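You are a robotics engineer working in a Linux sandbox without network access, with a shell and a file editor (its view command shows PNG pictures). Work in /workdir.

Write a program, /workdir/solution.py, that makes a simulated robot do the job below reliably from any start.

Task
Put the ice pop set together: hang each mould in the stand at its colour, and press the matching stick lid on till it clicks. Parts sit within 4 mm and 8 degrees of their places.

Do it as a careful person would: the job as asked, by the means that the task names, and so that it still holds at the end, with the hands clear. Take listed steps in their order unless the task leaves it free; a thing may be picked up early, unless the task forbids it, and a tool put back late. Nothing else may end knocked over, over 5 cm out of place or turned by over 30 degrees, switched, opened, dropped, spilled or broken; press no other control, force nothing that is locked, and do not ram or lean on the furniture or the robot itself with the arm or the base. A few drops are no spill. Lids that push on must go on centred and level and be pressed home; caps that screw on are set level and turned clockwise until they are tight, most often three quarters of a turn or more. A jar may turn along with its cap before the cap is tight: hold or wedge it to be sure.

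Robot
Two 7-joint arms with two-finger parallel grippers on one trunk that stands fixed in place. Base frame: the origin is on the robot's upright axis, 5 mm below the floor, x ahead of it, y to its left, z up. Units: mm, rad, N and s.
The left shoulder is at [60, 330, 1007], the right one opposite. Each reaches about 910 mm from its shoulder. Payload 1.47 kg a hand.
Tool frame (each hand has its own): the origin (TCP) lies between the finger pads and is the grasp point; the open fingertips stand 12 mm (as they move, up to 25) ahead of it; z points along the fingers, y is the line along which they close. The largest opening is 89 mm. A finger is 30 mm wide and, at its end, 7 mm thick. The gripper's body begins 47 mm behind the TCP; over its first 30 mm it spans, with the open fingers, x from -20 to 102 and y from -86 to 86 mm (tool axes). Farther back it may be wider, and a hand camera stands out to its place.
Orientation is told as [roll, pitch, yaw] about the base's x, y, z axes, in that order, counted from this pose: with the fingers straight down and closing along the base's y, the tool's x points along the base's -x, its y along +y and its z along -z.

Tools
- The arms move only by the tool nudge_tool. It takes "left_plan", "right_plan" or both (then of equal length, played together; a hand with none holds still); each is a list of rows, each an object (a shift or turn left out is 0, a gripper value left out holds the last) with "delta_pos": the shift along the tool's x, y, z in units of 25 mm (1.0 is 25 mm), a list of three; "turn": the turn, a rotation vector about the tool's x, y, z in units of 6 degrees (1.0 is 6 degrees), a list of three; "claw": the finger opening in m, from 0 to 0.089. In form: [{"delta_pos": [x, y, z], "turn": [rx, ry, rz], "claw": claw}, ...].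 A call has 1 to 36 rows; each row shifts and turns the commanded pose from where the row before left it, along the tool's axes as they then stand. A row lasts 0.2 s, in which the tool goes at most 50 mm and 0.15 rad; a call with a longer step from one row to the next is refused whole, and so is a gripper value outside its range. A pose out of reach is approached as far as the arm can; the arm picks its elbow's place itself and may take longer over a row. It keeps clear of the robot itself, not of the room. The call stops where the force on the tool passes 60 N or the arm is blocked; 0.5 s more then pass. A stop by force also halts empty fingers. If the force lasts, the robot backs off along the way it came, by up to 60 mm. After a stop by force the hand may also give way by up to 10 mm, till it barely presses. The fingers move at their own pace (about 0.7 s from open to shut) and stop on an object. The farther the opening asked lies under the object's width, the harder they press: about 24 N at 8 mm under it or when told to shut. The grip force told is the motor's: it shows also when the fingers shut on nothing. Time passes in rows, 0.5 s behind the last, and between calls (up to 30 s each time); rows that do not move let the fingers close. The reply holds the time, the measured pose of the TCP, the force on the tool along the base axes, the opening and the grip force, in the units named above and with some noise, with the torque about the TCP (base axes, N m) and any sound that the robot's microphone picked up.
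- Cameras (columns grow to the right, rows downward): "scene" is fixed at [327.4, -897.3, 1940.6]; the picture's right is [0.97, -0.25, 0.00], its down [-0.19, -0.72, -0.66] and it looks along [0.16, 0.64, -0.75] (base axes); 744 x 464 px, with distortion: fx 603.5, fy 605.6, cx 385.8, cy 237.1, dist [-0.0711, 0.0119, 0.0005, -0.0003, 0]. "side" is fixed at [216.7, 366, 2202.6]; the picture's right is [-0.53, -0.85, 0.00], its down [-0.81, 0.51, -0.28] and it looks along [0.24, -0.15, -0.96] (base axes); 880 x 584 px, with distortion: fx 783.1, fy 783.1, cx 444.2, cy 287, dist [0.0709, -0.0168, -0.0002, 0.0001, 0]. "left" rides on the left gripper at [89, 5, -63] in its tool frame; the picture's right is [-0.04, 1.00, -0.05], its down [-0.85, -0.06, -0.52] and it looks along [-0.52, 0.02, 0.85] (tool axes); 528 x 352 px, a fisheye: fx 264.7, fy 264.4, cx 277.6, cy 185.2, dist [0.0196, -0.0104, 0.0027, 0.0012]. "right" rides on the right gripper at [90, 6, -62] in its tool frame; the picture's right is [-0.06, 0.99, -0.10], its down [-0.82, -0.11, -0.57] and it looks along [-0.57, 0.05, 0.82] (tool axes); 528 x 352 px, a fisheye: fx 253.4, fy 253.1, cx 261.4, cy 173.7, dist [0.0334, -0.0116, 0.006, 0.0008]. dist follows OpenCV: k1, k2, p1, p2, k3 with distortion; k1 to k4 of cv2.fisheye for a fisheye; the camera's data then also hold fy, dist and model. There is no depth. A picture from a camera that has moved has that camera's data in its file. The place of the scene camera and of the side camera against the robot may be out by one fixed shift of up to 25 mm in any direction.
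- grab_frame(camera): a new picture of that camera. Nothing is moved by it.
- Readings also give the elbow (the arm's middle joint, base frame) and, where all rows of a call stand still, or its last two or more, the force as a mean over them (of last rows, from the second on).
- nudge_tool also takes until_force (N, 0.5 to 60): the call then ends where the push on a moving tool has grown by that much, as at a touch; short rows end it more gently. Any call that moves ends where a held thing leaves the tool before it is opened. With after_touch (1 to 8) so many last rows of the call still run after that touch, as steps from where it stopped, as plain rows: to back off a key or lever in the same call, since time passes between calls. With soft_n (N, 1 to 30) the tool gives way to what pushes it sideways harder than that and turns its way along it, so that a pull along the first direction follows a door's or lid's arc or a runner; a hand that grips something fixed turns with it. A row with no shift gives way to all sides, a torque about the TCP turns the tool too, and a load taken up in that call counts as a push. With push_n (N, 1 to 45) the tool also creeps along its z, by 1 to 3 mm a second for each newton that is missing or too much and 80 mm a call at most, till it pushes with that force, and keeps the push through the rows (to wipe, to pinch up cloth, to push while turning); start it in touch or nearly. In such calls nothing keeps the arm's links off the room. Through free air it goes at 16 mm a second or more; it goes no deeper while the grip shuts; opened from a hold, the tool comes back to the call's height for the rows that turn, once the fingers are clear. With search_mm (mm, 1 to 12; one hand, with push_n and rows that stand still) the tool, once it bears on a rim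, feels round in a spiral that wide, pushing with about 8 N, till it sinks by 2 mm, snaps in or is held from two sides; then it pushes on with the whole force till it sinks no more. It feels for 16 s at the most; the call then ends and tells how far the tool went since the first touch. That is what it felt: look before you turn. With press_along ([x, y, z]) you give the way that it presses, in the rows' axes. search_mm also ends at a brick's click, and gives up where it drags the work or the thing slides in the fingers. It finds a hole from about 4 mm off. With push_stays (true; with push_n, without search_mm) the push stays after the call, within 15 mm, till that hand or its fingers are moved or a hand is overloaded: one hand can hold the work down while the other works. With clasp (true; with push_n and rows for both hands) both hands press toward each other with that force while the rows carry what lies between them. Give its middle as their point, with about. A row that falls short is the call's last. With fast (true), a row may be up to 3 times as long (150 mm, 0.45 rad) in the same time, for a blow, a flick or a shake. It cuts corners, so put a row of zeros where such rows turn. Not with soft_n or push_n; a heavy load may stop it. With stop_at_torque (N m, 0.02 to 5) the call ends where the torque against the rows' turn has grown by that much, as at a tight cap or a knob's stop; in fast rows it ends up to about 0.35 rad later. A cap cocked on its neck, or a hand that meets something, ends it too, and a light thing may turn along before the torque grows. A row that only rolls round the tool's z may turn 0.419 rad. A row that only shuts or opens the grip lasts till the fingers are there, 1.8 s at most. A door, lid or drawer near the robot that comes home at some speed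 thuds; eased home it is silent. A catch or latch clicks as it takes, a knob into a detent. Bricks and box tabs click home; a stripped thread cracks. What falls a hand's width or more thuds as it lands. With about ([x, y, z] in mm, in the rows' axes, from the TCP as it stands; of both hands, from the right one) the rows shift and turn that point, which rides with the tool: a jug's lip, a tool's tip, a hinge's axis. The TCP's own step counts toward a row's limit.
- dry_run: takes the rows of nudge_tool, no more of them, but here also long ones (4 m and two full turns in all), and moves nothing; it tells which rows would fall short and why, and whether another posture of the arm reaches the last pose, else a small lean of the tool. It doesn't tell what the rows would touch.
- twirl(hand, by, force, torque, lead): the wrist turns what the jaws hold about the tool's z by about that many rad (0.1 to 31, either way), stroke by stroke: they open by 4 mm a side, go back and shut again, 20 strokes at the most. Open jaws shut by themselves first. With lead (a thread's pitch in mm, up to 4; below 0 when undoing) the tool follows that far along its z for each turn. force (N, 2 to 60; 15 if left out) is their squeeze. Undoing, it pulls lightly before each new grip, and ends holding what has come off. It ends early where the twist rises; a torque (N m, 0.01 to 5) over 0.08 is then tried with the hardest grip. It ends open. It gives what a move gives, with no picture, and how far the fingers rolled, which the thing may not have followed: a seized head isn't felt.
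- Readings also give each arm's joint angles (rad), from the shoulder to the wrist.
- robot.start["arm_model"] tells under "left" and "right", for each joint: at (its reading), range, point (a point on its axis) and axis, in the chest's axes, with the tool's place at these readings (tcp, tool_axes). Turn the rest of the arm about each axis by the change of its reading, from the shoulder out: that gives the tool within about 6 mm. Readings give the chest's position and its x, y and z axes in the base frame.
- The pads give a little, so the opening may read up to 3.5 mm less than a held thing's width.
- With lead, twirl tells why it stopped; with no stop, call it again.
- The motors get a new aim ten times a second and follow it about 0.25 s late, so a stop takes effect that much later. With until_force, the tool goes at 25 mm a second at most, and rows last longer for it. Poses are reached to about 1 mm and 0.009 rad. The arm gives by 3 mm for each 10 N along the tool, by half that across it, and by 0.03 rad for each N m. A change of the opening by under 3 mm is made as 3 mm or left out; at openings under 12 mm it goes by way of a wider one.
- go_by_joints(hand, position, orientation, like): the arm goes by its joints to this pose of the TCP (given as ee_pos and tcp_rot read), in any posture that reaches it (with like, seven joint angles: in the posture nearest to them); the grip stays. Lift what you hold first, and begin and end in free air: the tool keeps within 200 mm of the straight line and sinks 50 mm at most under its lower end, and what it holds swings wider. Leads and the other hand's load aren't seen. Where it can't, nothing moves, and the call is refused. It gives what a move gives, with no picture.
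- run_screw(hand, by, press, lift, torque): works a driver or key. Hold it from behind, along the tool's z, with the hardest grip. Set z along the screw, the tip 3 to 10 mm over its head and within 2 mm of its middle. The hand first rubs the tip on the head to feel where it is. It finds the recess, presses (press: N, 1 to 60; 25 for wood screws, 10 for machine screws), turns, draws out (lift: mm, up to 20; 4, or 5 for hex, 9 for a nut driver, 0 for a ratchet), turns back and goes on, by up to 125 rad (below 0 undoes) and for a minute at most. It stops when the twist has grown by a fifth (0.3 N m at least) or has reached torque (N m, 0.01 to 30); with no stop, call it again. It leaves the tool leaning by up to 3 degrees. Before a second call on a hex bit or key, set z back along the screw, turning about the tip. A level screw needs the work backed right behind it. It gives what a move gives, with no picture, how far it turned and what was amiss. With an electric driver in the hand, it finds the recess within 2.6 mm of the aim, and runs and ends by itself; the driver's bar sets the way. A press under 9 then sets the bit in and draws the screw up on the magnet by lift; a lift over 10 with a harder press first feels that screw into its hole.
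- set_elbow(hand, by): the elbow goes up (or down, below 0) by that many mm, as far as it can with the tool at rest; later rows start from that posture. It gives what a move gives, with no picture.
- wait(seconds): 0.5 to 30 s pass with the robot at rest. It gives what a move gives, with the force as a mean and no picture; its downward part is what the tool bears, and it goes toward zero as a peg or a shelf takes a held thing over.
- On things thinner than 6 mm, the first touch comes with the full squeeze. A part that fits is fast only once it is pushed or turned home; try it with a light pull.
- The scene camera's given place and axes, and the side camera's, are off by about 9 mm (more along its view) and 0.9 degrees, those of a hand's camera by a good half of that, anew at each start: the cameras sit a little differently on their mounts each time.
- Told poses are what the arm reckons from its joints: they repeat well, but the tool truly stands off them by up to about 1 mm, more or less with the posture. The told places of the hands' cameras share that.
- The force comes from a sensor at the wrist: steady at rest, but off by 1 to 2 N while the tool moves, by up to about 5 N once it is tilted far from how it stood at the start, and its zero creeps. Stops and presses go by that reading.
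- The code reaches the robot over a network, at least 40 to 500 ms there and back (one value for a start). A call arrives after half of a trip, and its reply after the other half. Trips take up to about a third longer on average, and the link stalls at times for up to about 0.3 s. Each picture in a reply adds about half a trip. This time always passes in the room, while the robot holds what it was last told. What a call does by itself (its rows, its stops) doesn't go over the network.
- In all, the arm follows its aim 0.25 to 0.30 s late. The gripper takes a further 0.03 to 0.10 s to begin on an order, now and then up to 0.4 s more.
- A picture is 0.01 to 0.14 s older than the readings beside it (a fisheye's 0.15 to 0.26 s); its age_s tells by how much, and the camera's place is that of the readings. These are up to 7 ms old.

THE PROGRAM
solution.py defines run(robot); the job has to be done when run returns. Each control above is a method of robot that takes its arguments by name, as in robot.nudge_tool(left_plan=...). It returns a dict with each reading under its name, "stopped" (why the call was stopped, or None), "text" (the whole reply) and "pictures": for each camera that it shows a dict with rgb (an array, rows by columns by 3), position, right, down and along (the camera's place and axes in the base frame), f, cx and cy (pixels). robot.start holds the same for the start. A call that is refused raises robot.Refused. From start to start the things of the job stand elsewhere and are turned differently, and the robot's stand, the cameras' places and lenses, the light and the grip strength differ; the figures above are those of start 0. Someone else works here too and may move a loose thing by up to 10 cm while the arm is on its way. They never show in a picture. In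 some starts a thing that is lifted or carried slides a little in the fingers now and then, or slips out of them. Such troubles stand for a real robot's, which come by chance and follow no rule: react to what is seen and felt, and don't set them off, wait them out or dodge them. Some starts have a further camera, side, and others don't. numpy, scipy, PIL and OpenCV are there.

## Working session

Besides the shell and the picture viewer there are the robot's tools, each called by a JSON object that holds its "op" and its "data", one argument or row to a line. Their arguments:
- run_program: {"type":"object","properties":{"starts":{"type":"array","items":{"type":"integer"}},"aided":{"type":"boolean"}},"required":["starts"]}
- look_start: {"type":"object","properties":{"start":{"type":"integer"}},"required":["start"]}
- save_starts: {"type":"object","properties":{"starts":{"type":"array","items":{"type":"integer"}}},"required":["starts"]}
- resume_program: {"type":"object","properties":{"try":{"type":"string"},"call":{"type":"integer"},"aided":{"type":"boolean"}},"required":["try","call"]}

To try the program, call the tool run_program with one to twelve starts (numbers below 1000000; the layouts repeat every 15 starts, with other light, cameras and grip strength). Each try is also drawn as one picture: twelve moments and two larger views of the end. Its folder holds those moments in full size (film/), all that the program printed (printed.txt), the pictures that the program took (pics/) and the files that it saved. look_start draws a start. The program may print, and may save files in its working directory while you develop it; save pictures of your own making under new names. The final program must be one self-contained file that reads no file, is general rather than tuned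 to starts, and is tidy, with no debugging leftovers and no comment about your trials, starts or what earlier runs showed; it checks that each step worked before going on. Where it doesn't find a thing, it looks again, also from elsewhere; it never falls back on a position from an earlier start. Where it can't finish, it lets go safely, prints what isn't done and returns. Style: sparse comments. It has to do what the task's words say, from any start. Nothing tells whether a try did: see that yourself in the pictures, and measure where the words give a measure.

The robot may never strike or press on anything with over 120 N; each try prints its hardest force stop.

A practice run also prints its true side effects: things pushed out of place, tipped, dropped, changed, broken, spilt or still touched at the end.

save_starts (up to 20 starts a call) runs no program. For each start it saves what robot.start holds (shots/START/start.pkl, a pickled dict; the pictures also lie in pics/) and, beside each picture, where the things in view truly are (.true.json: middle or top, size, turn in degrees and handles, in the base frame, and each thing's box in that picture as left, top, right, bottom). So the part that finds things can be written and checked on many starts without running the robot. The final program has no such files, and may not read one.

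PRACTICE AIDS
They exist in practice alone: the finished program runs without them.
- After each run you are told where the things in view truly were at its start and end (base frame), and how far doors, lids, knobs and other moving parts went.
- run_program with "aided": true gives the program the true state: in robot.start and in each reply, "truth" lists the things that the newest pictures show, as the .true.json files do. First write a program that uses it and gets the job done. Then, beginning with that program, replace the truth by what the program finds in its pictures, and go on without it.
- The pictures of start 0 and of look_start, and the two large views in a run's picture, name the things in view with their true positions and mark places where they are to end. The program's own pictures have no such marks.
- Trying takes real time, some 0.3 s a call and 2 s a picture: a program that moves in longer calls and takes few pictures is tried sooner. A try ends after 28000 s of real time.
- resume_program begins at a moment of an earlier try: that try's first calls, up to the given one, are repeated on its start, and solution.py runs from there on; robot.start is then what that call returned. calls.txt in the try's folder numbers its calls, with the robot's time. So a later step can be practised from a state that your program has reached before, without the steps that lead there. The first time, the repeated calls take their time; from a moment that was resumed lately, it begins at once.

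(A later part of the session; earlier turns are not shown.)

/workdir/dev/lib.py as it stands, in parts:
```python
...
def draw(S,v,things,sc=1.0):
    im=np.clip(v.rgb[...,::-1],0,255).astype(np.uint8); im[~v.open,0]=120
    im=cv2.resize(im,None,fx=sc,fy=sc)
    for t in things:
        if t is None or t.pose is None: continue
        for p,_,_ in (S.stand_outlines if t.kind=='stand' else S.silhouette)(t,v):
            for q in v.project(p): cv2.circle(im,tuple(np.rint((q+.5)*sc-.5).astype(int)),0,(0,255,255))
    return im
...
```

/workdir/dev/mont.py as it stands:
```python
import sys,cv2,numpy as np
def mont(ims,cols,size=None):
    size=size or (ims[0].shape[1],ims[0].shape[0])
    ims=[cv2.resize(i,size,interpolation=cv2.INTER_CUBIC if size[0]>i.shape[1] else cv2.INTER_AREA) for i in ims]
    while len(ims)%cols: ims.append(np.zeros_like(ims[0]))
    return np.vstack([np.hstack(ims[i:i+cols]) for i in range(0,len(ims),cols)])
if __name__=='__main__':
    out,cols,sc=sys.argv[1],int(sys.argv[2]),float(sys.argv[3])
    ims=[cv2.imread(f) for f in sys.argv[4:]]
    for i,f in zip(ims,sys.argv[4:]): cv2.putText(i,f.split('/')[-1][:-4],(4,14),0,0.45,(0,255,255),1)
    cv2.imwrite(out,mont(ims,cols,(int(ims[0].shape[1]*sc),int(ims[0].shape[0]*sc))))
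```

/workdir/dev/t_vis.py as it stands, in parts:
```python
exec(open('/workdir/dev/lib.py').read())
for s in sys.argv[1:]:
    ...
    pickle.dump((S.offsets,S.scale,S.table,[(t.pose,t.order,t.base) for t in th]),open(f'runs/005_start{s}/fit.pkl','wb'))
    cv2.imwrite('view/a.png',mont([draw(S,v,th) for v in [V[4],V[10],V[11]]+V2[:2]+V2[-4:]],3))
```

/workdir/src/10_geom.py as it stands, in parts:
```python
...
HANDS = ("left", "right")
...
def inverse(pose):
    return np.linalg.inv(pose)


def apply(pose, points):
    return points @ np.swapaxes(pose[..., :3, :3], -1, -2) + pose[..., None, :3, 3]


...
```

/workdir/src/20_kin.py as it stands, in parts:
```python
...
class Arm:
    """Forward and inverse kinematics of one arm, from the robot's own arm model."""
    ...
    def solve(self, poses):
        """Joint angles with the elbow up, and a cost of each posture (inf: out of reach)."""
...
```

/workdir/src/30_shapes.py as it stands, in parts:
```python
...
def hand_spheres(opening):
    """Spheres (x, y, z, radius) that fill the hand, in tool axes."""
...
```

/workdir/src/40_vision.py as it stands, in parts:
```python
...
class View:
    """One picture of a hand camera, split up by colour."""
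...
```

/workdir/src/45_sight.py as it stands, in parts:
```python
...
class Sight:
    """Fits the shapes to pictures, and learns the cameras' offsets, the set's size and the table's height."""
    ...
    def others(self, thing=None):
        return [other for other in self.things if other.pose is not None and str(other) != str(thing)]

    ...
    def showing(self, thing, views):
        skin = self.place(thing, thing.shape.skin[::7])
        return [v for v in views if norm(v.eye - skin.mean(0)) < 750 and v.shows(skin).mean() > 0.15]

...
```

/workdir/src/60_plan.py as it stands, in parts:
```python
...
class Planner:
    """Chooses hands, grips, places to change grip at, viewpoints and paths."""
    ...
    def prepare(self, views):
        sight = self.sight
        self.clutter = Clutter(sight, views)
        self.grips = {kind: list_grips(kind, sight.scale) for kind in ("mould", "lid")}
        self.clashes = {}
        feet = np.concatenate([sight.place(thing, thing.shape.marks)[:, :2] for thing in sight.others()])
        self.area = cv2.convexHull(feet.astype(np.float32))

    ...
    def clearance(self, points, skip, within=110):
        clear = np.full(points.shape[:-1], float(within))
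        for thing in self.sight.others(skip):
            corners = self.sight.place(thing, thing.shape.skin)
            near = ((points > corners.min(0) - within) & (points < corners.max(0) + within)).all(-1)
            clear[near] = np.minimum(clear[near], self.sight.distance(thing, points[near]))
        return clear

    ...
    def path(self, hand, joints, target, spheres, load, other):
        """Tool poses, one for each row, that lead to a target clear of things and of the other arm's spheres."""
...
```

```bash
cd /workdir && head -c 13000 runs/006_start111/printed.txt | cut -c1-200
```

```text
[3 p0 t7] ctl ['hand', 'position', 'orientation', 'like']
[4 p0 t10] ctl ['hand', 'position', 'orientation', 'like']
[43 p18 t110] survey scale 231.3 table 730.8 [730.0, 802.0] [ 1.  -1.8 -2.  -0.   0.2 -0. ] [-0.2 -3.1 -1.6  0.2  0.4  0.5]
     stand [623.4  18.8 767.5] tilt 0 m0.95 err[ 0.4 -0.2  1.5  0.4  0.1]
     rest [ 626.1 -295.   761.9] tilt 0 m0.88 err[ 0.1  0.   0.9 -0.4  0. ]
     orange mould [720.8 176.4 771.1] tilt 0 m0.84 err[-0.2  0.4  0.1  1.   0.1]
     purple mould [701.8 288.  771.3] tilt 0 m0.90 err[-0.2  0.   0.3 -1.2  0.1]
     green mould [835.3 254.9 771.6] tilt 0 m0.95 err[-0.7  0.9  0.6  2.1  0. ]
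     pink mould [552.4 197.2 771.5] tilt 0 m0.93 err[-0.6  0.2  0.5  0.2  0.1]
     orange lid [ 627.7 -268.1  793.1] tilt 0 m0.75 err[-0.3  0.9  0.1  2.9  0. ]
     purple lid [ 624.4 -321.5  793.3] tilt 0 m0.92 err[ 0.4  0.5  0.3 -0.9  0. ]
     green lid [ 588.5 -462.1  745.2] tilt 77 m0.89 err[ 0.5  0.9  1.2  0.2 -0.8]
     pink lid [ 630.7 -214.3  793.5] tilt 0 m0.89 err[-0.3  0.7  0.5  0.2  0.1]
[47 p20 t119] locate purple mould [701.9 288.7 770.8] tilt 0 m0.90 err[-0.1  0.7 -0.2 -0.4  0. ]
[47 p20 t119] ROUTE purple mould 0.6 [('left', 'F10', 'goal')]
[49 p21 t122] confirm purple mould True 0.92 [-0.1  0.4  0.3  0.1 -0.   0.9] err[-0.3  1.   0.1  0.4  0.1]
[52 p21 t127] closed 25.3 [ 0.   0.  -0.3]
[54 p22 t129] inspect 0.96 [ 0.8 -0.5 -0.2 -0.5 -0.2  1.1] err[-0.8  1.1 -0.   0.6  0.6]
[56 p23 t133] inspect 0.78 [ 0.3  0.6  1.1  0.9 -0.4  0.3] err[-1.  -0.7  1.1  1.6  1. ]
[56 p23 t133] confirm stand True 0.92 [ 0.1 -0.1 -0.3  0.1 -0.  -0. ] err[ 0.5 -0.1  1.3  0.3  0. ]
[59 p23 t141] hang True [ 0.8  1.   0.3  0.1 -0.1 -0.2] [0.  0.1 0.3]
[65 p25 t150] locate green mould [834.8 253.3 771.4] tilt 0 m0.81 err[-1.2 -0.7  0.4  0.9  0.1]
[65 p25 t150] ROUTE green mould 1.3 [('left', 'F40', 'goal')]
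[67 p26 t155] confirm green mould True 0.98 [-0.4 -0.3  0.1  0.   0.1 -0.7] err[-0.7 -0.7  0.5  0.2  0. ]
[70 p26 t160] closed 25.3 [ 0.  -0.6 -0.5]
[72 p27 t163] inspect 0.95 [ 0.   0.8 -1.   0.2  0.2 -0.3] err[-0.3 -0.2  0.1 -0.   0.3]
[74 p28 t166] inspect 0.95 [-0.3 -0.1 -0.1 -0.1  0.2  0.6] err[-1.1 -0.2 -0.6  0.7  0.1]
[74 p28 t166] confirm stand True 0.81 [ 0.2 -1.1 -0.1  0.1  0.   0.2] err[-0.4  0.1  1.2 -0.4  0.1]
[77 p28 t174] hang True [ 1.1 -0.4 -1.1 -0.1 -0.3  0.1] [-0.2 -0.8 -0.2]
[83 p30 t182] locate orange mould [720.8 178.  770.6] tilt 0 m0.91 err[-0.2  2.  -0.4 -0.2  0.1]
[83 p30 t182] ROUTE orange mould 0.5 [('left', 'F10', 'goal')]
[85 p31 t186] confirm orange mould False 0.43 [-0.  0.  0. -0. -0.  0.] err[-0.2  2.  -0.4 -0.2  0.1]
[89 p33 t190] locate orange mould [720.7 177.2 770.7] tilt 0 m0.92 err[-0.3  1.2 -0.3 -1.   0.1]
[89 p33 t190] ROUTE orange mould 0.5 [('left', 'F10', 'goal')]
[91 p34 t194] confirm orange mould True 0.66 [-0.6  0.3 -0.2  0.1 -0.  -0.7] err[-0.5  0.6 -0.6 -1.7  0.1]
[94 p34 t199] closed 25.5 [ 0.  -0.2 -0.1]
[96 p35 t201] inspect 0.97 [ 0.3 -1.9  0.2 -0.4  0.6  2.2] err[-1.3 -0.2 -0.6  2.7  0.8]
[98 p36 t204] inspect 0.77 [ 1.9 -0.3 -1.1  0.2 -1.8 -0.6] err[-1.5 -0.6 -1.1  1.8  1.6]
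[98 p36 t204] confirm stand True 0.97 [-0.4 -0.2 -0.1 -0.  -0.  -0. ] err[-0.2 -0.4  1.1 -0.5  0.1]
[101 p36 t212] hang True [ 0.1 -1.1 -2.  -0.4 -0.1 -0.1] [-0.1 -0.2  0. ]
[107 p38 t221] locate pink mould [552.6 197.2 772. ] tilt 0 m0.92 err[-0.4  0.2  1.   0.   0.1]
[107 p38 t221] ROUTE pink mould 0.5 [('left', 'F-10', 'goal')]
[109 p39 t225] confirm pink mould True 0.97 [ 0.5 -0.4 -0.  -0.  -0.3  0.8] err[0.  0.4 1.  0.8 0.3]
[112 p39 t230] closed 25.3 [ 0.3 -0.1 -0.1]
[114 p40 t232] inspect 0.98 [ 1.1 -0.8 -0.2 -0.1  0.3 -0.5] err[-0.2  0.3  0.7 -0.7  0.7]
[116 p41 t234] inspect 0.93 [-0.2 -0.8  1.4 -1.4  0.4  0.3] err[-0.2  0.3  2.1  0.1  1.4]
[116 p41 t234] confirm stand True 0.94 [ 0.6 -0.9  0.2 -0.   0.1  0.1] err[-0.4 -0.7  1.3 -0.3  0.1]
[119 p41 t242] hang True [ 0.2  0.6  1.6  0.1 -0.1 -0.1] [0.2 0.2 0.6]
[125 p43 t252] locate stand [626.2  19.6 767.6] tilt 0 m0.95 err[-0.8 -0.4  1.6  0.5  0. ]
[131 p46 t264] confirm stand True 0.97 [ 0.4  0.  -0.2  0.  -0.   0. ] err[-0.8  0.   1.4  0.5  0. ]
[131 p46 t264] review {'orm': 0.87, 'pum': 0.87, 'grm': 0.86, 'pim': 0.93}
[136 p48 t276] locate purple lid [ 624.3 -321.4  793.9] tilt 0 m0.83 err[ 0.3  0.6  0.9 -0.2  0. ]
[136 p48 t276] ROUTE purple lid 0.0 [('right', 'F0', 'goal')]
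[138 p49 t279] confirm purple lid True 0.91 [ 0.1 -0.1 -0.1  0.  -0.  -0.2] err[ 0.5  0.7  0.8 -0.4  0. ]
[141 p49 t284] closed 7.7 [0.1 0.6 0.4]
[143 p50 t290] inspect 0.81 [-0.5 -2.5 -3.  -1.   0.4 -1.1] err[-2.1  1.1 -1.7 -0.4  1.1]
[145 p51 t293] inspect 0.77 [-0.1  0.2  2.5 -5.8 -1.5 -2.8] err[-3.4  1.2 -0.  -3.9  5.2]
[145 p51 t293] confirm stand True 0.97 [ 1.1  0.3 -0.2 -0.  -0.1  0.6] err[-1.2  1.   1.2  1.2  0.1]
[147 p52 t295] inspect 0.15 [ -0.3  -3.1   2.7 -17.8  -4.4  -1.2] err[-8.1 -0.4  2.8 -4.6 11.1]
[147 p52 t295] confirm stand True 0.97 [-0.5 -0.1 -0.2 -0.   0.1 -0.6] err[-1.   0.6  1.   0.6  0. ]
[149 p53 t298] inspect 0.4 [ 0.1 -0.8 -0.4 -8.3 -0.9  0.8] err[-10.6  -1.   -0.2  -5.4 -16.6]
[149 p53 t298] confirm stand True 0.98 [-0.4 -0.1  0.   0.   0.  -0. ] err[-0.9  0.2  1.   0.5  0. ]
[151 p54 t300] inspect 0.76 [  0.7  -0.1   7.2 -29.8   1.1   1.4] err[-12.7  -1.1   6.3  -4.3  -4.1]
[151 p54 t300] confirm stand True 0.96 [-0.3 -0.1 -0.   0.   0.  -0. ] err[-0.8 -0.1  1.   0.5  0. ]
Setback: the purple lid does not stay put in the fingers.
[154 p55 t309] inspect 0.87 [-0.2  1.  -3.4 33.7  3.5  2.2] err[ 1.   5.3  9.4  0.6 28.8]
[164 p58 t330] locate purple lid [700.5 -62.7 744.9] tilt 77 m0.83 err[ 0.5  0.3  0.9 -0.2 -0.5]
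[164 p58 t330] ROUTE purple lid 27.2 [('right', 'E-50', 'goal')]
[166 p58 t340] ctl ['hand', 'by']
[168 p59 t342] confirm purple lid False 0.42 [ 0.  0. -0. -0. -0.  0.] err[-3.5  1.3  0.9 -2.2 -0.5]
[172 p61 t350] locate purple lid [703.3 -62.9 744.5] tilt 77 m0.84 err[-0.7  1.1  0.5 -0.  -1.1]
[172 p61 t350] ROUTE purple lid 23.7 [('right', 'E-50', 'goal')]
[174 p62 t356] confirm purple lid True 0.93 [ 0.3  0.6  0.5  0.3  0.2 -0. ] err[-0.4  0.3  0.4 -0.3 -0.9]
[177 p62 t361] closed 20.9 [1.4 0.5 0.1]
[179 p63 t368] inspect 0.93 [ 1.   0.7 -4.2 -0.9  0.2 -7.9] err[ 0.1 -0.7 -1.6 -1.2 -0.6]
[181 p64 t374] inspect 0.92 [ 0.9  0.5 -0.1 -0.6  0.8 -9.3] err[ -0.8   3.3   0.8 -16.7  -0. ]
[181 p64 t374] confirm stand True 0.62 [-0.  -0.3  0.2  0.  -0.1  2. ] err[  1.4 -24.3   1.2  -0.5   0.1]
[183 p65 t376] inspect 0.88 [ 1.1  0.5 -0.3  0.1 -0.4 -2.3] err[ -1.8   3.8   0.8 -18.7  -0.8]
[183 p65 t376] confirm stand True 0.61 [-0.   0.  -0.2 -0.   0.   0.3] err[  1.4 -24.2   1.   -0.1   0.1]
[185 p65 t379] press False [ 0.1  0.2 38.6  0.  -0.2 -0.2]
       
[188 p66 t382] inspect 0.92 [-1.5 -0.8  0.4 -0.1  0.5 -0.2] err[ -1.4   2.6   1.  -19.8  -0.6]
[188 p66 t382] confirm stand True 0.59 [-0.1 -0.4  0.1  0.   0.  -0. ] err[  1.8 -25.3   1.   -0.2   0.1]
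[190 p66 t386] press False [ 0.3  0.1 38.9  0.  -0.2 -0.1]
       
[193 p67 t389] inspect 0.92 [0.2 0.1 0.1 0.2 0.1 0.7] err[ -1.    2.3   0.8 -18.5  -0.7]
[193 p67 t389] confirm stand True 0.57 [-0.1 -0.8 -0.   0.  -0.   0.1] err[  1.7 -26.3   1.   -0.    0.1]
[195 p67 t393] press False [ 0.6  0.3 39.3 -0.2 -0.1  0.2]
       
[198 p68 t396] inspect 0.88 [ 1.   0.5 -0.2  0.  -0.2  0.5] err[ -2.3   3.6   0.8 -18.5  -0.6]
[198 p68 t396] confirm stand True 0.57 [-0.1 -0.6  0.  -0.   0.   0.1] err[  1.3 -26.4   1.1   0.1   0.1]
[200 p68 t400] press False [ 0.1  0.2 38.7 -0.2 -0.3  0. ]
       
Setback: the purple lid does not go into its place.
[203 p69 t408] inspect 0.98 [-2.4 -0.6  0.2  0.1  0.9  2.7] err[  0.   -0.8  -1.  -58.9   0.5]
[211 p71 t422] locate orange lid [ 627.8 -267.7  793.9] tilt 0 m0.71 err[-0.2  1.3  0.9  1.   0. ]
[211 p71 t422] ROUTE orange lid 0.0 [('right', 'F0', 'goal')]
[213 p72 t426] confirm orange lid True 0.74 [-0.4 -0.3 -0.2  0.   0.1 -1. ] err[0.1 0.8 0.7 0.  0.1]
[216 p72 t431] closed 7.7 [0.  0.1 0. ]
[218 p73 t437] inspect 0.92 [ 0.3 -2.5 -2.9 -0.9  0.   0.2] err[-2.   0.3 -2.5  0.2  0.9]
[220 p74 t440] inspect 0.92 [-0.1 -1.  -0.8 -0.9 -0.2 -1.2] err[-3.6 -0.2 -2.9 -1.4  0.1]
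[220 p74 t440] confirm stand False 0.38 [0. 0. 0. 0. 0. 0.] err[  0.3 -27.4   1.1   0.1   0.1]
[234 p80 t471] ctl ['hand', 'by']
[236 p80 t473] ctl ['hand', 'by']
[238 p80 t476] ctl ['hand', 'by']
Setback: the right hand did not get where it was sent.
[249 p83 t503] locate orange lid [553.7 147.7 743.3] tilt 78 m0.67 err[-0.3  0.7 -0.7 -0.9 -0.4]
[249 p83 t503] ROUTE orange lid 2.1 [('left', 'E-30', 'goal')]
[251 p84 t509] confirm orange lid True 0.94 [ 0.6  0.5 -0.  -0.1  0.3  0.9] err[ 0.   0.4 -1.3 -0.7 -0.1]
[254 p84 t514] closed 20.9 [ 0.7 -0.4 -0.3]
[256 p85 t519] inspect 0.86 [1.2 0.4 0.1 0.9 0.6 7.2] err[ 0.2 -0.4 -2.  -0.1  0.5]
[258 p86 t523] inspect 0.93 [-2.3 -0.3  1.4  0.2  0.9  0.5] err[-0.2  0.9  1.   5.4 -0.1]
[258 p86 t523] confirm stand False 0.43 [0. 0. 0. 0. 0. 0.] err[  0.3 -27.4   1.1   0.1   0.1]
[264 p89 t535] locate stand [626.9  46.4 767.2] tilt 0 m0.81 err[-1.1 -0.6  1.2  0.4  0. ]
[266 p90 t544] inspect 0.91 [ 0.3  0.  -0.6 -0.1 -1.3 -0.3] err[-0.3 -0.1  0.8  5.1 -0.1]
[266 p90 t544] confirm stand True 0.96 [ 0.4 -0.8 -0.1  0.   0.  -0. ] err[-0.3 -0.1  1.   0.3  0. ]
[269 p91 t549] inspect 0.81 [-1.5  0.7  0.9  0.2  1.4 -0.8] err[0.5 1.5 0.7 4.4 0.3]
[269 p91 t549] confirm stand True 0.95 [ 0.2 -0.5  0.3 -0.   0.   0. ] err[0.2 0.2 1.3 0.4 0. ]
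[288 p91 t571] heard snap
[293 p91 t576] press True [-0.6  0.   0.3  0.1 -0.  -0. ]
       2.3:0/0 2.2:3/1 2.1:5/1 2.0:7/0 1.9:10/1 2.1:13/2 2.0:15/2 2.0:16/2 1.5:18/3 1.4:21/2 1.3:23/2 1.3:26/4 1.2:28/4 1.0:29/2 1.0:32/4 0.9:34/4 0.8:36/4 -1.0:37/3* -1.0:39/2* -0.9:28/1* -0.8:18/3* 
[300 p93 t589] locate green lid [ 587.8 -462.2  744.8] tilt 78 m0.84 err[-0.2  0.8  0.8  0.3 -0.2]
[300 p93 t589] ROUTE green lid 6.1 [('right', 'E-30', 'goal')]
[301 p93 t595] posture off [0.  0.  0.2 0.  0.9 0.  0.7]
[302 p94 t595] confirm green lid True 0.93 [ 0.1  0.4  0.3 -0.  -0.6 -0.1] err[-0.7  0.9  0.7  0.3 -0.8]
[305 p94 t600] closed 20.9 [-0.9 -0.8 -0.1]
[307 p95 t603] inspect 0.96 [ 1.5  0.4 -0.4 -1.5  0.5 -2.5] err[-0.4  0.7 -0.3 -0.8 -0.2]
[309 p96 t608] inspect 0.82 [ 0.6 -0.2  0.2 -0.3  1.8 -0.8] err[-0.6  2.1  0.8 -4.4  0.9]
[309 p96 t608] confirm stand False 0.05 [-0.  0. -0.  0. -0. -0.] err[  18.2 -113.8    1.3   -2.6    0. ]
[314 p98 t619] posture off [0.4 0.1 0.3 0.4 2.9 0.6 2.7]
Setback: the stand is nowhere to be seen.
[356 p118 t714] posture off [0.8 0.8 1.1 0.  1.5 0.  0.9]
[357 p119 t714] inspect 0.95 [-0.7  0.5 -0.4  1.2 -0.7 -0. ] err[ -0.9   0.1  -1.3 -18.9  -0.1]
[365 p121 t731] locate green lid [563.9 -64.9 745.3] tilt 77 m0.91 err[ 0.9  0.1  1.3 -0.5 -0.9]
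[365 p121 t731] ROUTE green lid 2.1 [('left', 'E-30', 'goal')]
[367 p121 t741] posture off [0.8 0.4 1.1 0.1 1.  0.1 1.4]
[368 p122 t741] confirm green lid True 0.95 [ 0.7  0.7  0.6 -0.2 -0.1 -0.3] err[-0.2  0.2  0.8 -0.4 -1. ]
[371 p122 t746] closed 20.5 [-0.2 -0.8  0.4]
[373 p123 t749] inspect 0.97 [ 1.3 -0.2  0.7 -0.3  1.3  1.3] err[-1.6  0.7 -0.2  0.1  0.3]
[375 p124 t755] inspect 0.95 [-0.1 -0.5  0.3  0.5 -0.7  1.7] err[-0.2 -0.   1.6  3.5 -0.1]
[375 p124 t755] confirm stand False 0.07 [-0.  0.  0.  0.  0. -0.] err[  2.6 -70.9   0.8 -15.6   0. ]
[381 p127 t772] locate stand [585.8 239.1 767.2] tilt 0 m0.63 err[-0.2  0.1  1.2  0.5  0.1]
[383 p128 t777] inspect 0.91 [0.3 0.2 0.2 0.2 0.9 1. ] err[-0.2  0.4  0.9  4.4 -0.1]
[383 p128 t777] confirm stand True 0.98 [ 0.2  0.2 -0.1 -0.   0.  -0.1] err[-0.4  0.3  1.1  0.4  0.1]
[386 p129 t782] inspect 0.79 [-1.4  0.7  0.  -0.3  0.5 -2.5] err[ 0.1  1.   0.9  1.9 -0.5]
[386 p129 t782] confirm stand True 0.95 [ 0.2 -0.6 -0.  -0.   0.   0.1] err[0.1 0.5 1.1 0.5 0. ]
[402 p129 t801] heard snap
[407 p129 t806] press True [0.2 0.7 2.  0.1 0.  0.1]
       2.3:0/1 2.2:3/1 2.1:6/1 2.0:9/2 1.9:12/2 1.6:16/3 1.5:17/3 1.5:20/2 1.3:23/3 1.1:26/4 1.1:29/4 1.0:32/4 0.9:35/4 0.8:38/3 -1.6:36/1* -1.6:40/3* -1.5:28/1* -1.4:17/2* -1.3:6/1* 2.0:-1/1*
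[414 p131 t820] locate pink lid [ 630.9 -215.   794.4] tilt 0 m0.84 err[-0.1 -0.   1.4 -0.   0. ]
[414 p131 t820] ROUTE pink lid 1.2 [('left', 'F30', 'goal')]
[417 p132 t830] confirm pink lid True 0.96 [-0.3 -0.1  0.6  0.  -0.  -0.1] err[-0.  -0.4  1.9 -0.1  0. ]
[420 p132 t835] closed 7.7 [ 0.  -0.9 -0.4]
[422 p133 t839] inspect 0.9 [-0.5 -0.8 -1.8 -2.   0.4 -0.6] err[-1.2  0.2 -0.3 -0.8  2.1]
[424 p134 t844] inspect 0.8 [ 0.2  0.3 -3.1  1.9 -0.6 -0.1] err[-1.  -0.7 -3.6 -0.8  0.1]
[424 p134 t844] confirm stand True 0.89 [-0.4  0.9  0.  -0.   0.   0.1] err[ 0.3  0.1  1.1 -0.5  0. ]
[427 p135 t848] inspect 0.79 [ 0.2  1.7 -3.7  6.   0.  -0.8] err[ 1.8 -0.7 -6.5 -1.1  5.9]
[427 p135 t848] confirm stand True 0.99 [-0.1  0.6 -0.1  0.  -0.   0.1] err[-0.3 -0.1  1.  -0.4  0. ]
[429 p136 t850] inspect 0.17 [ -0.6  -0.4  12.3 -42.4  -3.7  -1. ] err[-2.7 -0.7  7.  -4.  36.6]
[429 p136 t850] confirm stand True 0.98 [-0.1  0.2  0.2  0.   0.1  0.1] err[-0.5 -0.2  1.2 -0.3  0.
```

```bash
cd /workdir && cat >> dev/lib.py <<'E'
def loadlog(run):
    run=glob.glob(f'/workdir/runs/{run}*')[-1] if not os.path.isdir(str(run)) else run
    return pickle.load(open(run+'/log.pkl','rb'))
def logview(L,i,S=None,state=None):
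    "picture number i (1-based as in printed.txt); things as known at picture `state`"
    e=L['pics'][i-1]; st=L['pics'][min((state or i),len(L['pics']))-1]
    if S is None:
        S=Sight(); S.offsets.update(st['cal'][0]); S.scale,S.table=st['cal'][1:]
        for t,(p,o,b) in zip(S.things,st['things']): t.pose,t.order,t.base=p,o,b
    p=dict(e['pic']); p['rgb']=cv2.imdecode(p['rgb'],1)
    return S,View(p,e['hand'],e['tool'],e['opening'],S.offsets)
E
cat > dev/v.py <<'E'
# usage: v.py run cols scale pic...
exec(open('/workdir/dev/lib.py').read())
L=loadlog(sys.argv[1]); ims=[]
for i in map(int,sys.argv[4:]):
    S,v=logview(L,i); im=draw(S,v,[t for t in S.others() if S.showing(t,[v])],float(sys.argv[3])); cv2.putText(im,str(i),(4,16),0,.55,(255,255,255),2); ims.append(im)
cv2.imwrite('view/a.png',mont(ims,int(sys.argv[2])))
E
python3 dev/v.py 006 3 1 23 50 51 65 91 134 135 163 34; python3 - <<'E'
exec(open('/workdir/dev/lib.py').read())
L=loadlog('006'); prev=None
for i,e in enumerate(L['pics']):
    t=e['truth'].get('mould stand'); c=(t['centre'],t['yaw'])
    if c!=prev: print(i+1,e['call'],c)
    prev=c
E
sed -n '292,302p' runs/006_start111/calls.txt | cut -c1-200
```

```text
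1 7 ([623.0, 19.0, 766.0], 90.0)
24 63 ([625.0, 19.0, 766.0], 91.0)
37 105 ([626.0, 20.0, 766.0], 91.0)
42 123 ([627.0, 20.0, 766.0], 90.0)
56 160 ([626.0, 20.0, 766.0], 90.0)
59 168 ([628.0, 28.0, 766.0], 92.0)
63 179 ([625.0, 44.0, 766.0], 93.0)
66 188 ([625.0, 45.0, 766.0], 93.0)
67 193 ([626.0, 46.0, 766.0], 93.0)
68 198 ([627.0, 46.0, 766.0], 93.0)
69 203 ([628.0, 47.0, 766.0], 93.0)
92 298 ([630.0, 47.0, 766.0], 95.0)
96 309 ([610.0, 161.0, 766.0], 96.0)
98 313 ([613.0, 164.0, 766.0], 98.0)
124 375 ([586.0, 239.0, 766.0], 96.0)
130 412 ([585.0, 239.0, 766.0], 97.0)
153 503 ([584.0, 240.0, 766.0], 97.0)
164 563 ([582.0, 238.0, 766.0], 97.0)
292 575.0 s nudge_tool
293 576.0 s nudge_tool
294 577.2 s nudge_tool
295 578.9 s nudge_tool
296 583.2 s nudge_tool
297 585.8 s nudge_tool
298 585.9 s grab_frame
299 589.4 s nudge_tool
300 589.5 s grab_frame
301 595.1 s nudge_tool
302 595.2 s grab_frame
```

View /workdir/view/a.png

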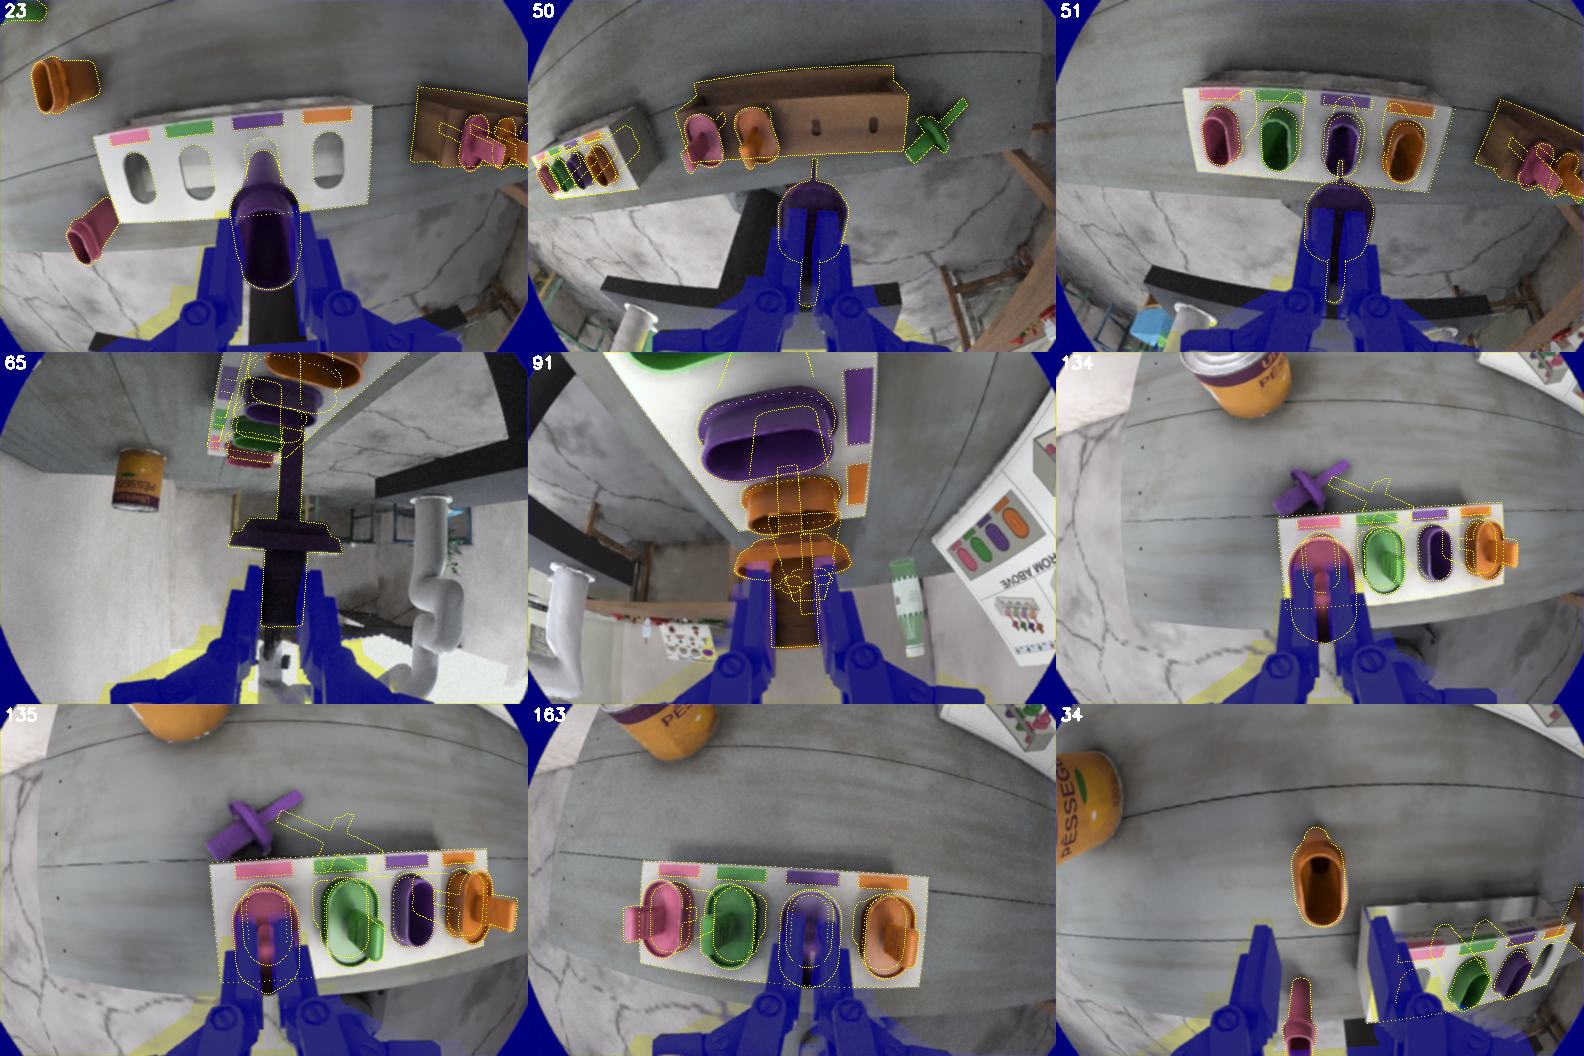

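```bash
cd /workdir && python3 dev/v.py 006 4 0.72 92 93 94 95 96 97 98 119 120 122 123 124; python3 - <<'E'
exec(open('/workdir/dev/lib.py').read())
L=loadlog('006')
for i in (91,95,96,97,98,119,123,124):
    e=L['pics'][i-1]; print(i,e['hand'],e['call'],e['tool'][:3,3],'z',e['tool'][:3,2],'x',e['tool'][:3,0])
E
```

```text
91 left 269 [633.6 -18.4 876. ] z [-0.06 -0.5  -0.86] x [ 0.06  0.86 -0.5 ]
95 right 307 [ 547.5 -429.8  809.2] z [ 0.45 -0.58 -0.68] x [ 0.41 -0.55  0.73]
96 right 309 [630.3  57.8 938.2] z [-0.08  0.5  -0.86] x [ 0.08 -0.86 -0.51]
97 right 311 [566.4 -23.1 919.2] z [ 0.31  0.37 -0.87] x [ 0.94 -0.22  0.25]
98 right 313 [573.9  78.3 935.5] z [ 0.29 -0.21 -0.93] x [0.74 0.66 0.09]
119 right 357 [538.  -34.2 806.6] z [ 0.47 -0.55 -0.69] x [ 0.52 -0.46  0.72]
123 left 373 [535.7 -35.8 809. ] z [ 0.5  -0.53 -0.68] x [ 0.47 -0.5   0.73]
124 left 375 [594.1 211.5 935.6] z [-0.1  -0.51 -0.85] x [ 0.16  0.84 -0.52]
```

View /workdir/view/a.png

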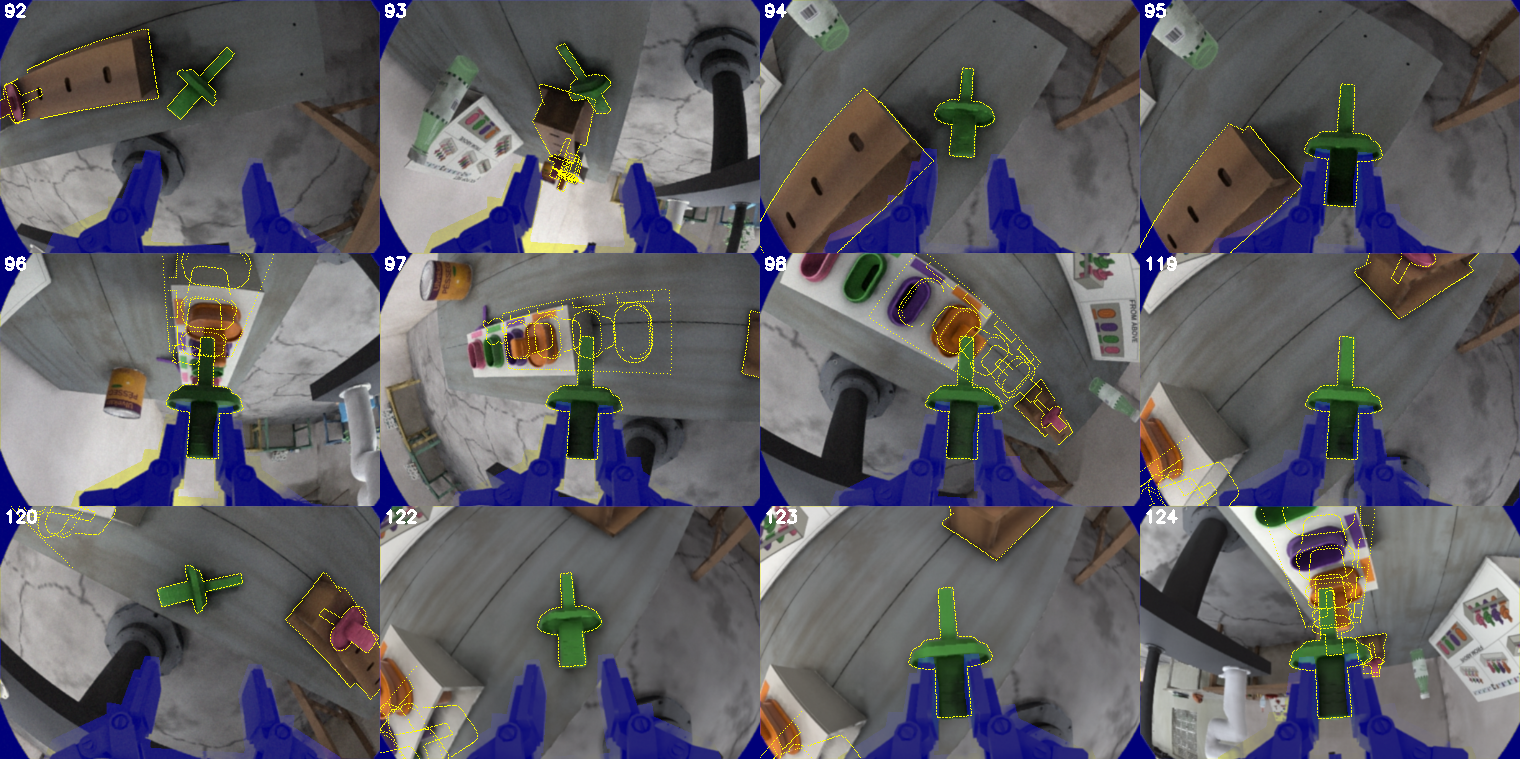

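```bash
cd /workdir && cat > dev/t.py <<'E'
exec(open('/workdir/dev/lib.py').read())
L=loadlog('006')
for a,b in ((95,96),(123,124)):
    S,v=logview(L,b); h=v.hand; A={x:Arm(L['start'],x) for x in HANDS}; P=Planner(S,A)
    P.prepare([logview(L,i,S)[1] for i in range(1,13)]); P.clutter=None
    part=S.lids['green']; t0=L['pics'][a-1]['tool']; t1=v.tool
    m=apply(inverse(t1)@part.pose,part.shape.marks*S.scale); sp=np.r_[hand_spheres(21),np.c_[m,np.full(len(m),3)]]
    q=A[h].solve(t0[None])[0][0]
    path=np.array(P.path(h,q,t1,sp,part,np.array([[0,2000,0,1.]])))
    c=P.clearance(apply(path,sp[:,:3]),part)-sp[:,3]
    print(h,q,A[h].solve(t1[None]))
    for p,cc in list(zip(path,c))[::4]: print(p[:3,3],round(cc.min()),sp[cc.argmin()])
E
python3 dev/t.py
```

```text
right [ 1.23  0.84 -1.12  2.53  0.37 -0.13  0.93] (array([[ 0.51,  0.68, -0.1 ,  1.26,  0.64,  1.12,  1.65]]), array([0.1]))
[ 547.91 -427.    807.89] 25 [ -4.   -17.5    9.98   6.5 ]
[ 548.64 -416.5   803.58] 14 [ -2.78 -26.62  39.15   3.  ]
[ 548.26 -407.33  800.67] 5 [  3.59 -28.09  35.33   3.  ]
[ 547.01 -399.68  799.13] 3 [  3.59 -28.09  35.33   3.  ]
[ 545.13 -393.67  798.91] 3 [  4.25 -25.82  43.28   3.  ]
[ 542.87 -389.39  799.94] 6 [  4.25 -25.82  43.28   3.  ]
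[ 540.46 -386.9   802.17] 9 [  4.25 -25.82  43.28   3.  ]
[ 538.14 -386.19  805.53] 12 [ 11.23 -19.18  47.05   3.  ]
[ 536.13 -387.23  809.96] 14 [  4.25 -25.82  43.28   3.  ]
[ 534.6  -389.94  815.41] 15 [  4.25 -25.82  43.28   3.  ]
[ 533.73 -394.21  821.82] 16 [  4.25 -25.82  43.28   3.  ]
[ 533.65 -399.9   829.17] 17 [  4.25 -25.82  43.28   3.  ]
[ 534.46 -406.84  837.43] 23 [ -2.78 -26.62  39.15   3.  ]
[ 536.24 -414.85  846.58] 30 [ -7.94 -22.15  42.34   3.  ]
[ 539.   -423.71  856.6 ] 40 [ -7.94 -22.15  42.34   3.  ]
[ 552.09 -426.01  869.97] 50 [-10.96 -15.52  44.32   3.  ]
[ 572.8  -419.08  884.39] 58 [-10.96 -15.52  44.32   3.  ]
[ 591.02 -409.38  896.31] 66 [   0.    0. -165.   44.]
[ 606.92 -397.    905.49] 66 [   0.    0. -165.   44.]
[ 620.65 -382.01  911.83] 66 [   0.    0. -165.   44.]
[ 632.32 -364.46  915.36] 66 [   0.    0. -165.   44.]
[ 642.07 -344.36  916.26] 66 [   0.    0. -165.   44.]
[ 649.95 -321.72  914.84] 66 [   0.    0. -165.   44.]
[ 656.01 -296.53  911.53] 66 [   0.    0. -165.   44.]
[ 660.31 -268.81  906.91] 60 [35.42  4.67 89.88  3.  ]
[ 662.84 -238.58  901.65] 34 [-11.79  14.95  45.66   3.  ]
[ 663.65 -205.96  896.52] 7 [-4.17 26.83 41.46  3.  ]
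[ 662.77 -171.14  892.4 ] 18 [35.42  4.67 89.88  3.  ]
[ 660.29 -134.4   890.17] 15 [35.42  4.67 89.88  3.  ]
[656.33 -96.18 890.77] 37 [-11.79  14.95  45.66   3.  ]
[651.07 -57.05 895.1 ] 2 [-11.79  14.95  45.66   3.  ]
[644.77 -17.73 903.99] -13 [35.42  4.67 89.88  3.  ]
[637.73  20.9  918.17] -1 [35.42  4.67 89.88  3.  ]
[630.31  57.79 938.2 ] 20 [33.99 -6.77 90.42  3.  ]
left [ 0.39  0.57  0.18  2.29 -0.26 -0.51 -0.03] (array([[-0.27,  0.36,  0.33,  1.75,  0.47,  1.17,  1.21]]), array([0.06]))
[536.32 -35.91 813.48] 40 [-14. -44. -55.   8.]
[538.4  -36.3  832.33] 51 [  0.   -56.63 -45.92   8.  ]
[539.95 -36.16 852.09] 54 [  0.   -56.63 -45.92   8.  ]
[540.71 -35.45 872.08] 60 [  0.   -56.63 -45.92   8.  ]
[540.49 -34.23 891.61] 66 [   0.    0. -165.   44.]
[539.14 -32.6  910.  ] 66 [   0.    0. -165.   44.]
[536.6  -30.67 926.59] 66 [   0.    0. -165.   44.]
[532.91 -28.56 940.8 ] 66 [   0.    0. -165.   44.]
[528.14 -26.37 952.06] 66 [   0.    0. -165.   44.]
[522.43 -24.12 959.92] 66 [   0.    0. -165.   44.]
[528.19 -13.8  959.05] 66 [   0.    0. -165.   44.]
[544.22   4.85 952.47] 66 [   0.    0. -165.   44.]
[557.9   23.7  946.35] 66 [   0.    0. -165.   44.]
[569.35  42.5  940.83] 47 [ -5.31 -26.23  39.04   3.  ]
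[578.68  61.02 936.05] 30 [ -5.31 -26.23  39.04   3.  ]
[586.06  79.07 932.15] 19 [-10.18 -21.33  42.04   3.  ]
[591.65  96.5  929.26] 16 [-12.82 -14.45  43.69   3.  ]
[595.64 113.21 927.48] 19 [-7.75 -7.54 48.99  3.  ]
[598.22 129.11 926.91] 26 [-7.75 -7.54 48.99  3.  ]
[599.55 144.17 927.62] 31 [33.14 -5.71 88.78  3.  ]
[599.81 158.36 929.66] 25 [33.14 -5.71 88.78  3.  ]
[599.15 171.71 933.08] 25 [33.14 -5.71 88.78  3.  ]
[597.69 184.23 937.9 ] 23 [33.14 -5.71 88.78  3.  ]
[595.52 195.98 944.1 ] 28 [33.14 -5.71 88.78  3.  ]
[592.74 207.01 951.67] 36 [33.14 -5.71 88.78  3.  ]
[594.1 211.5 935.6] 20 [35.17  5.59 87.62  3.  ]
```

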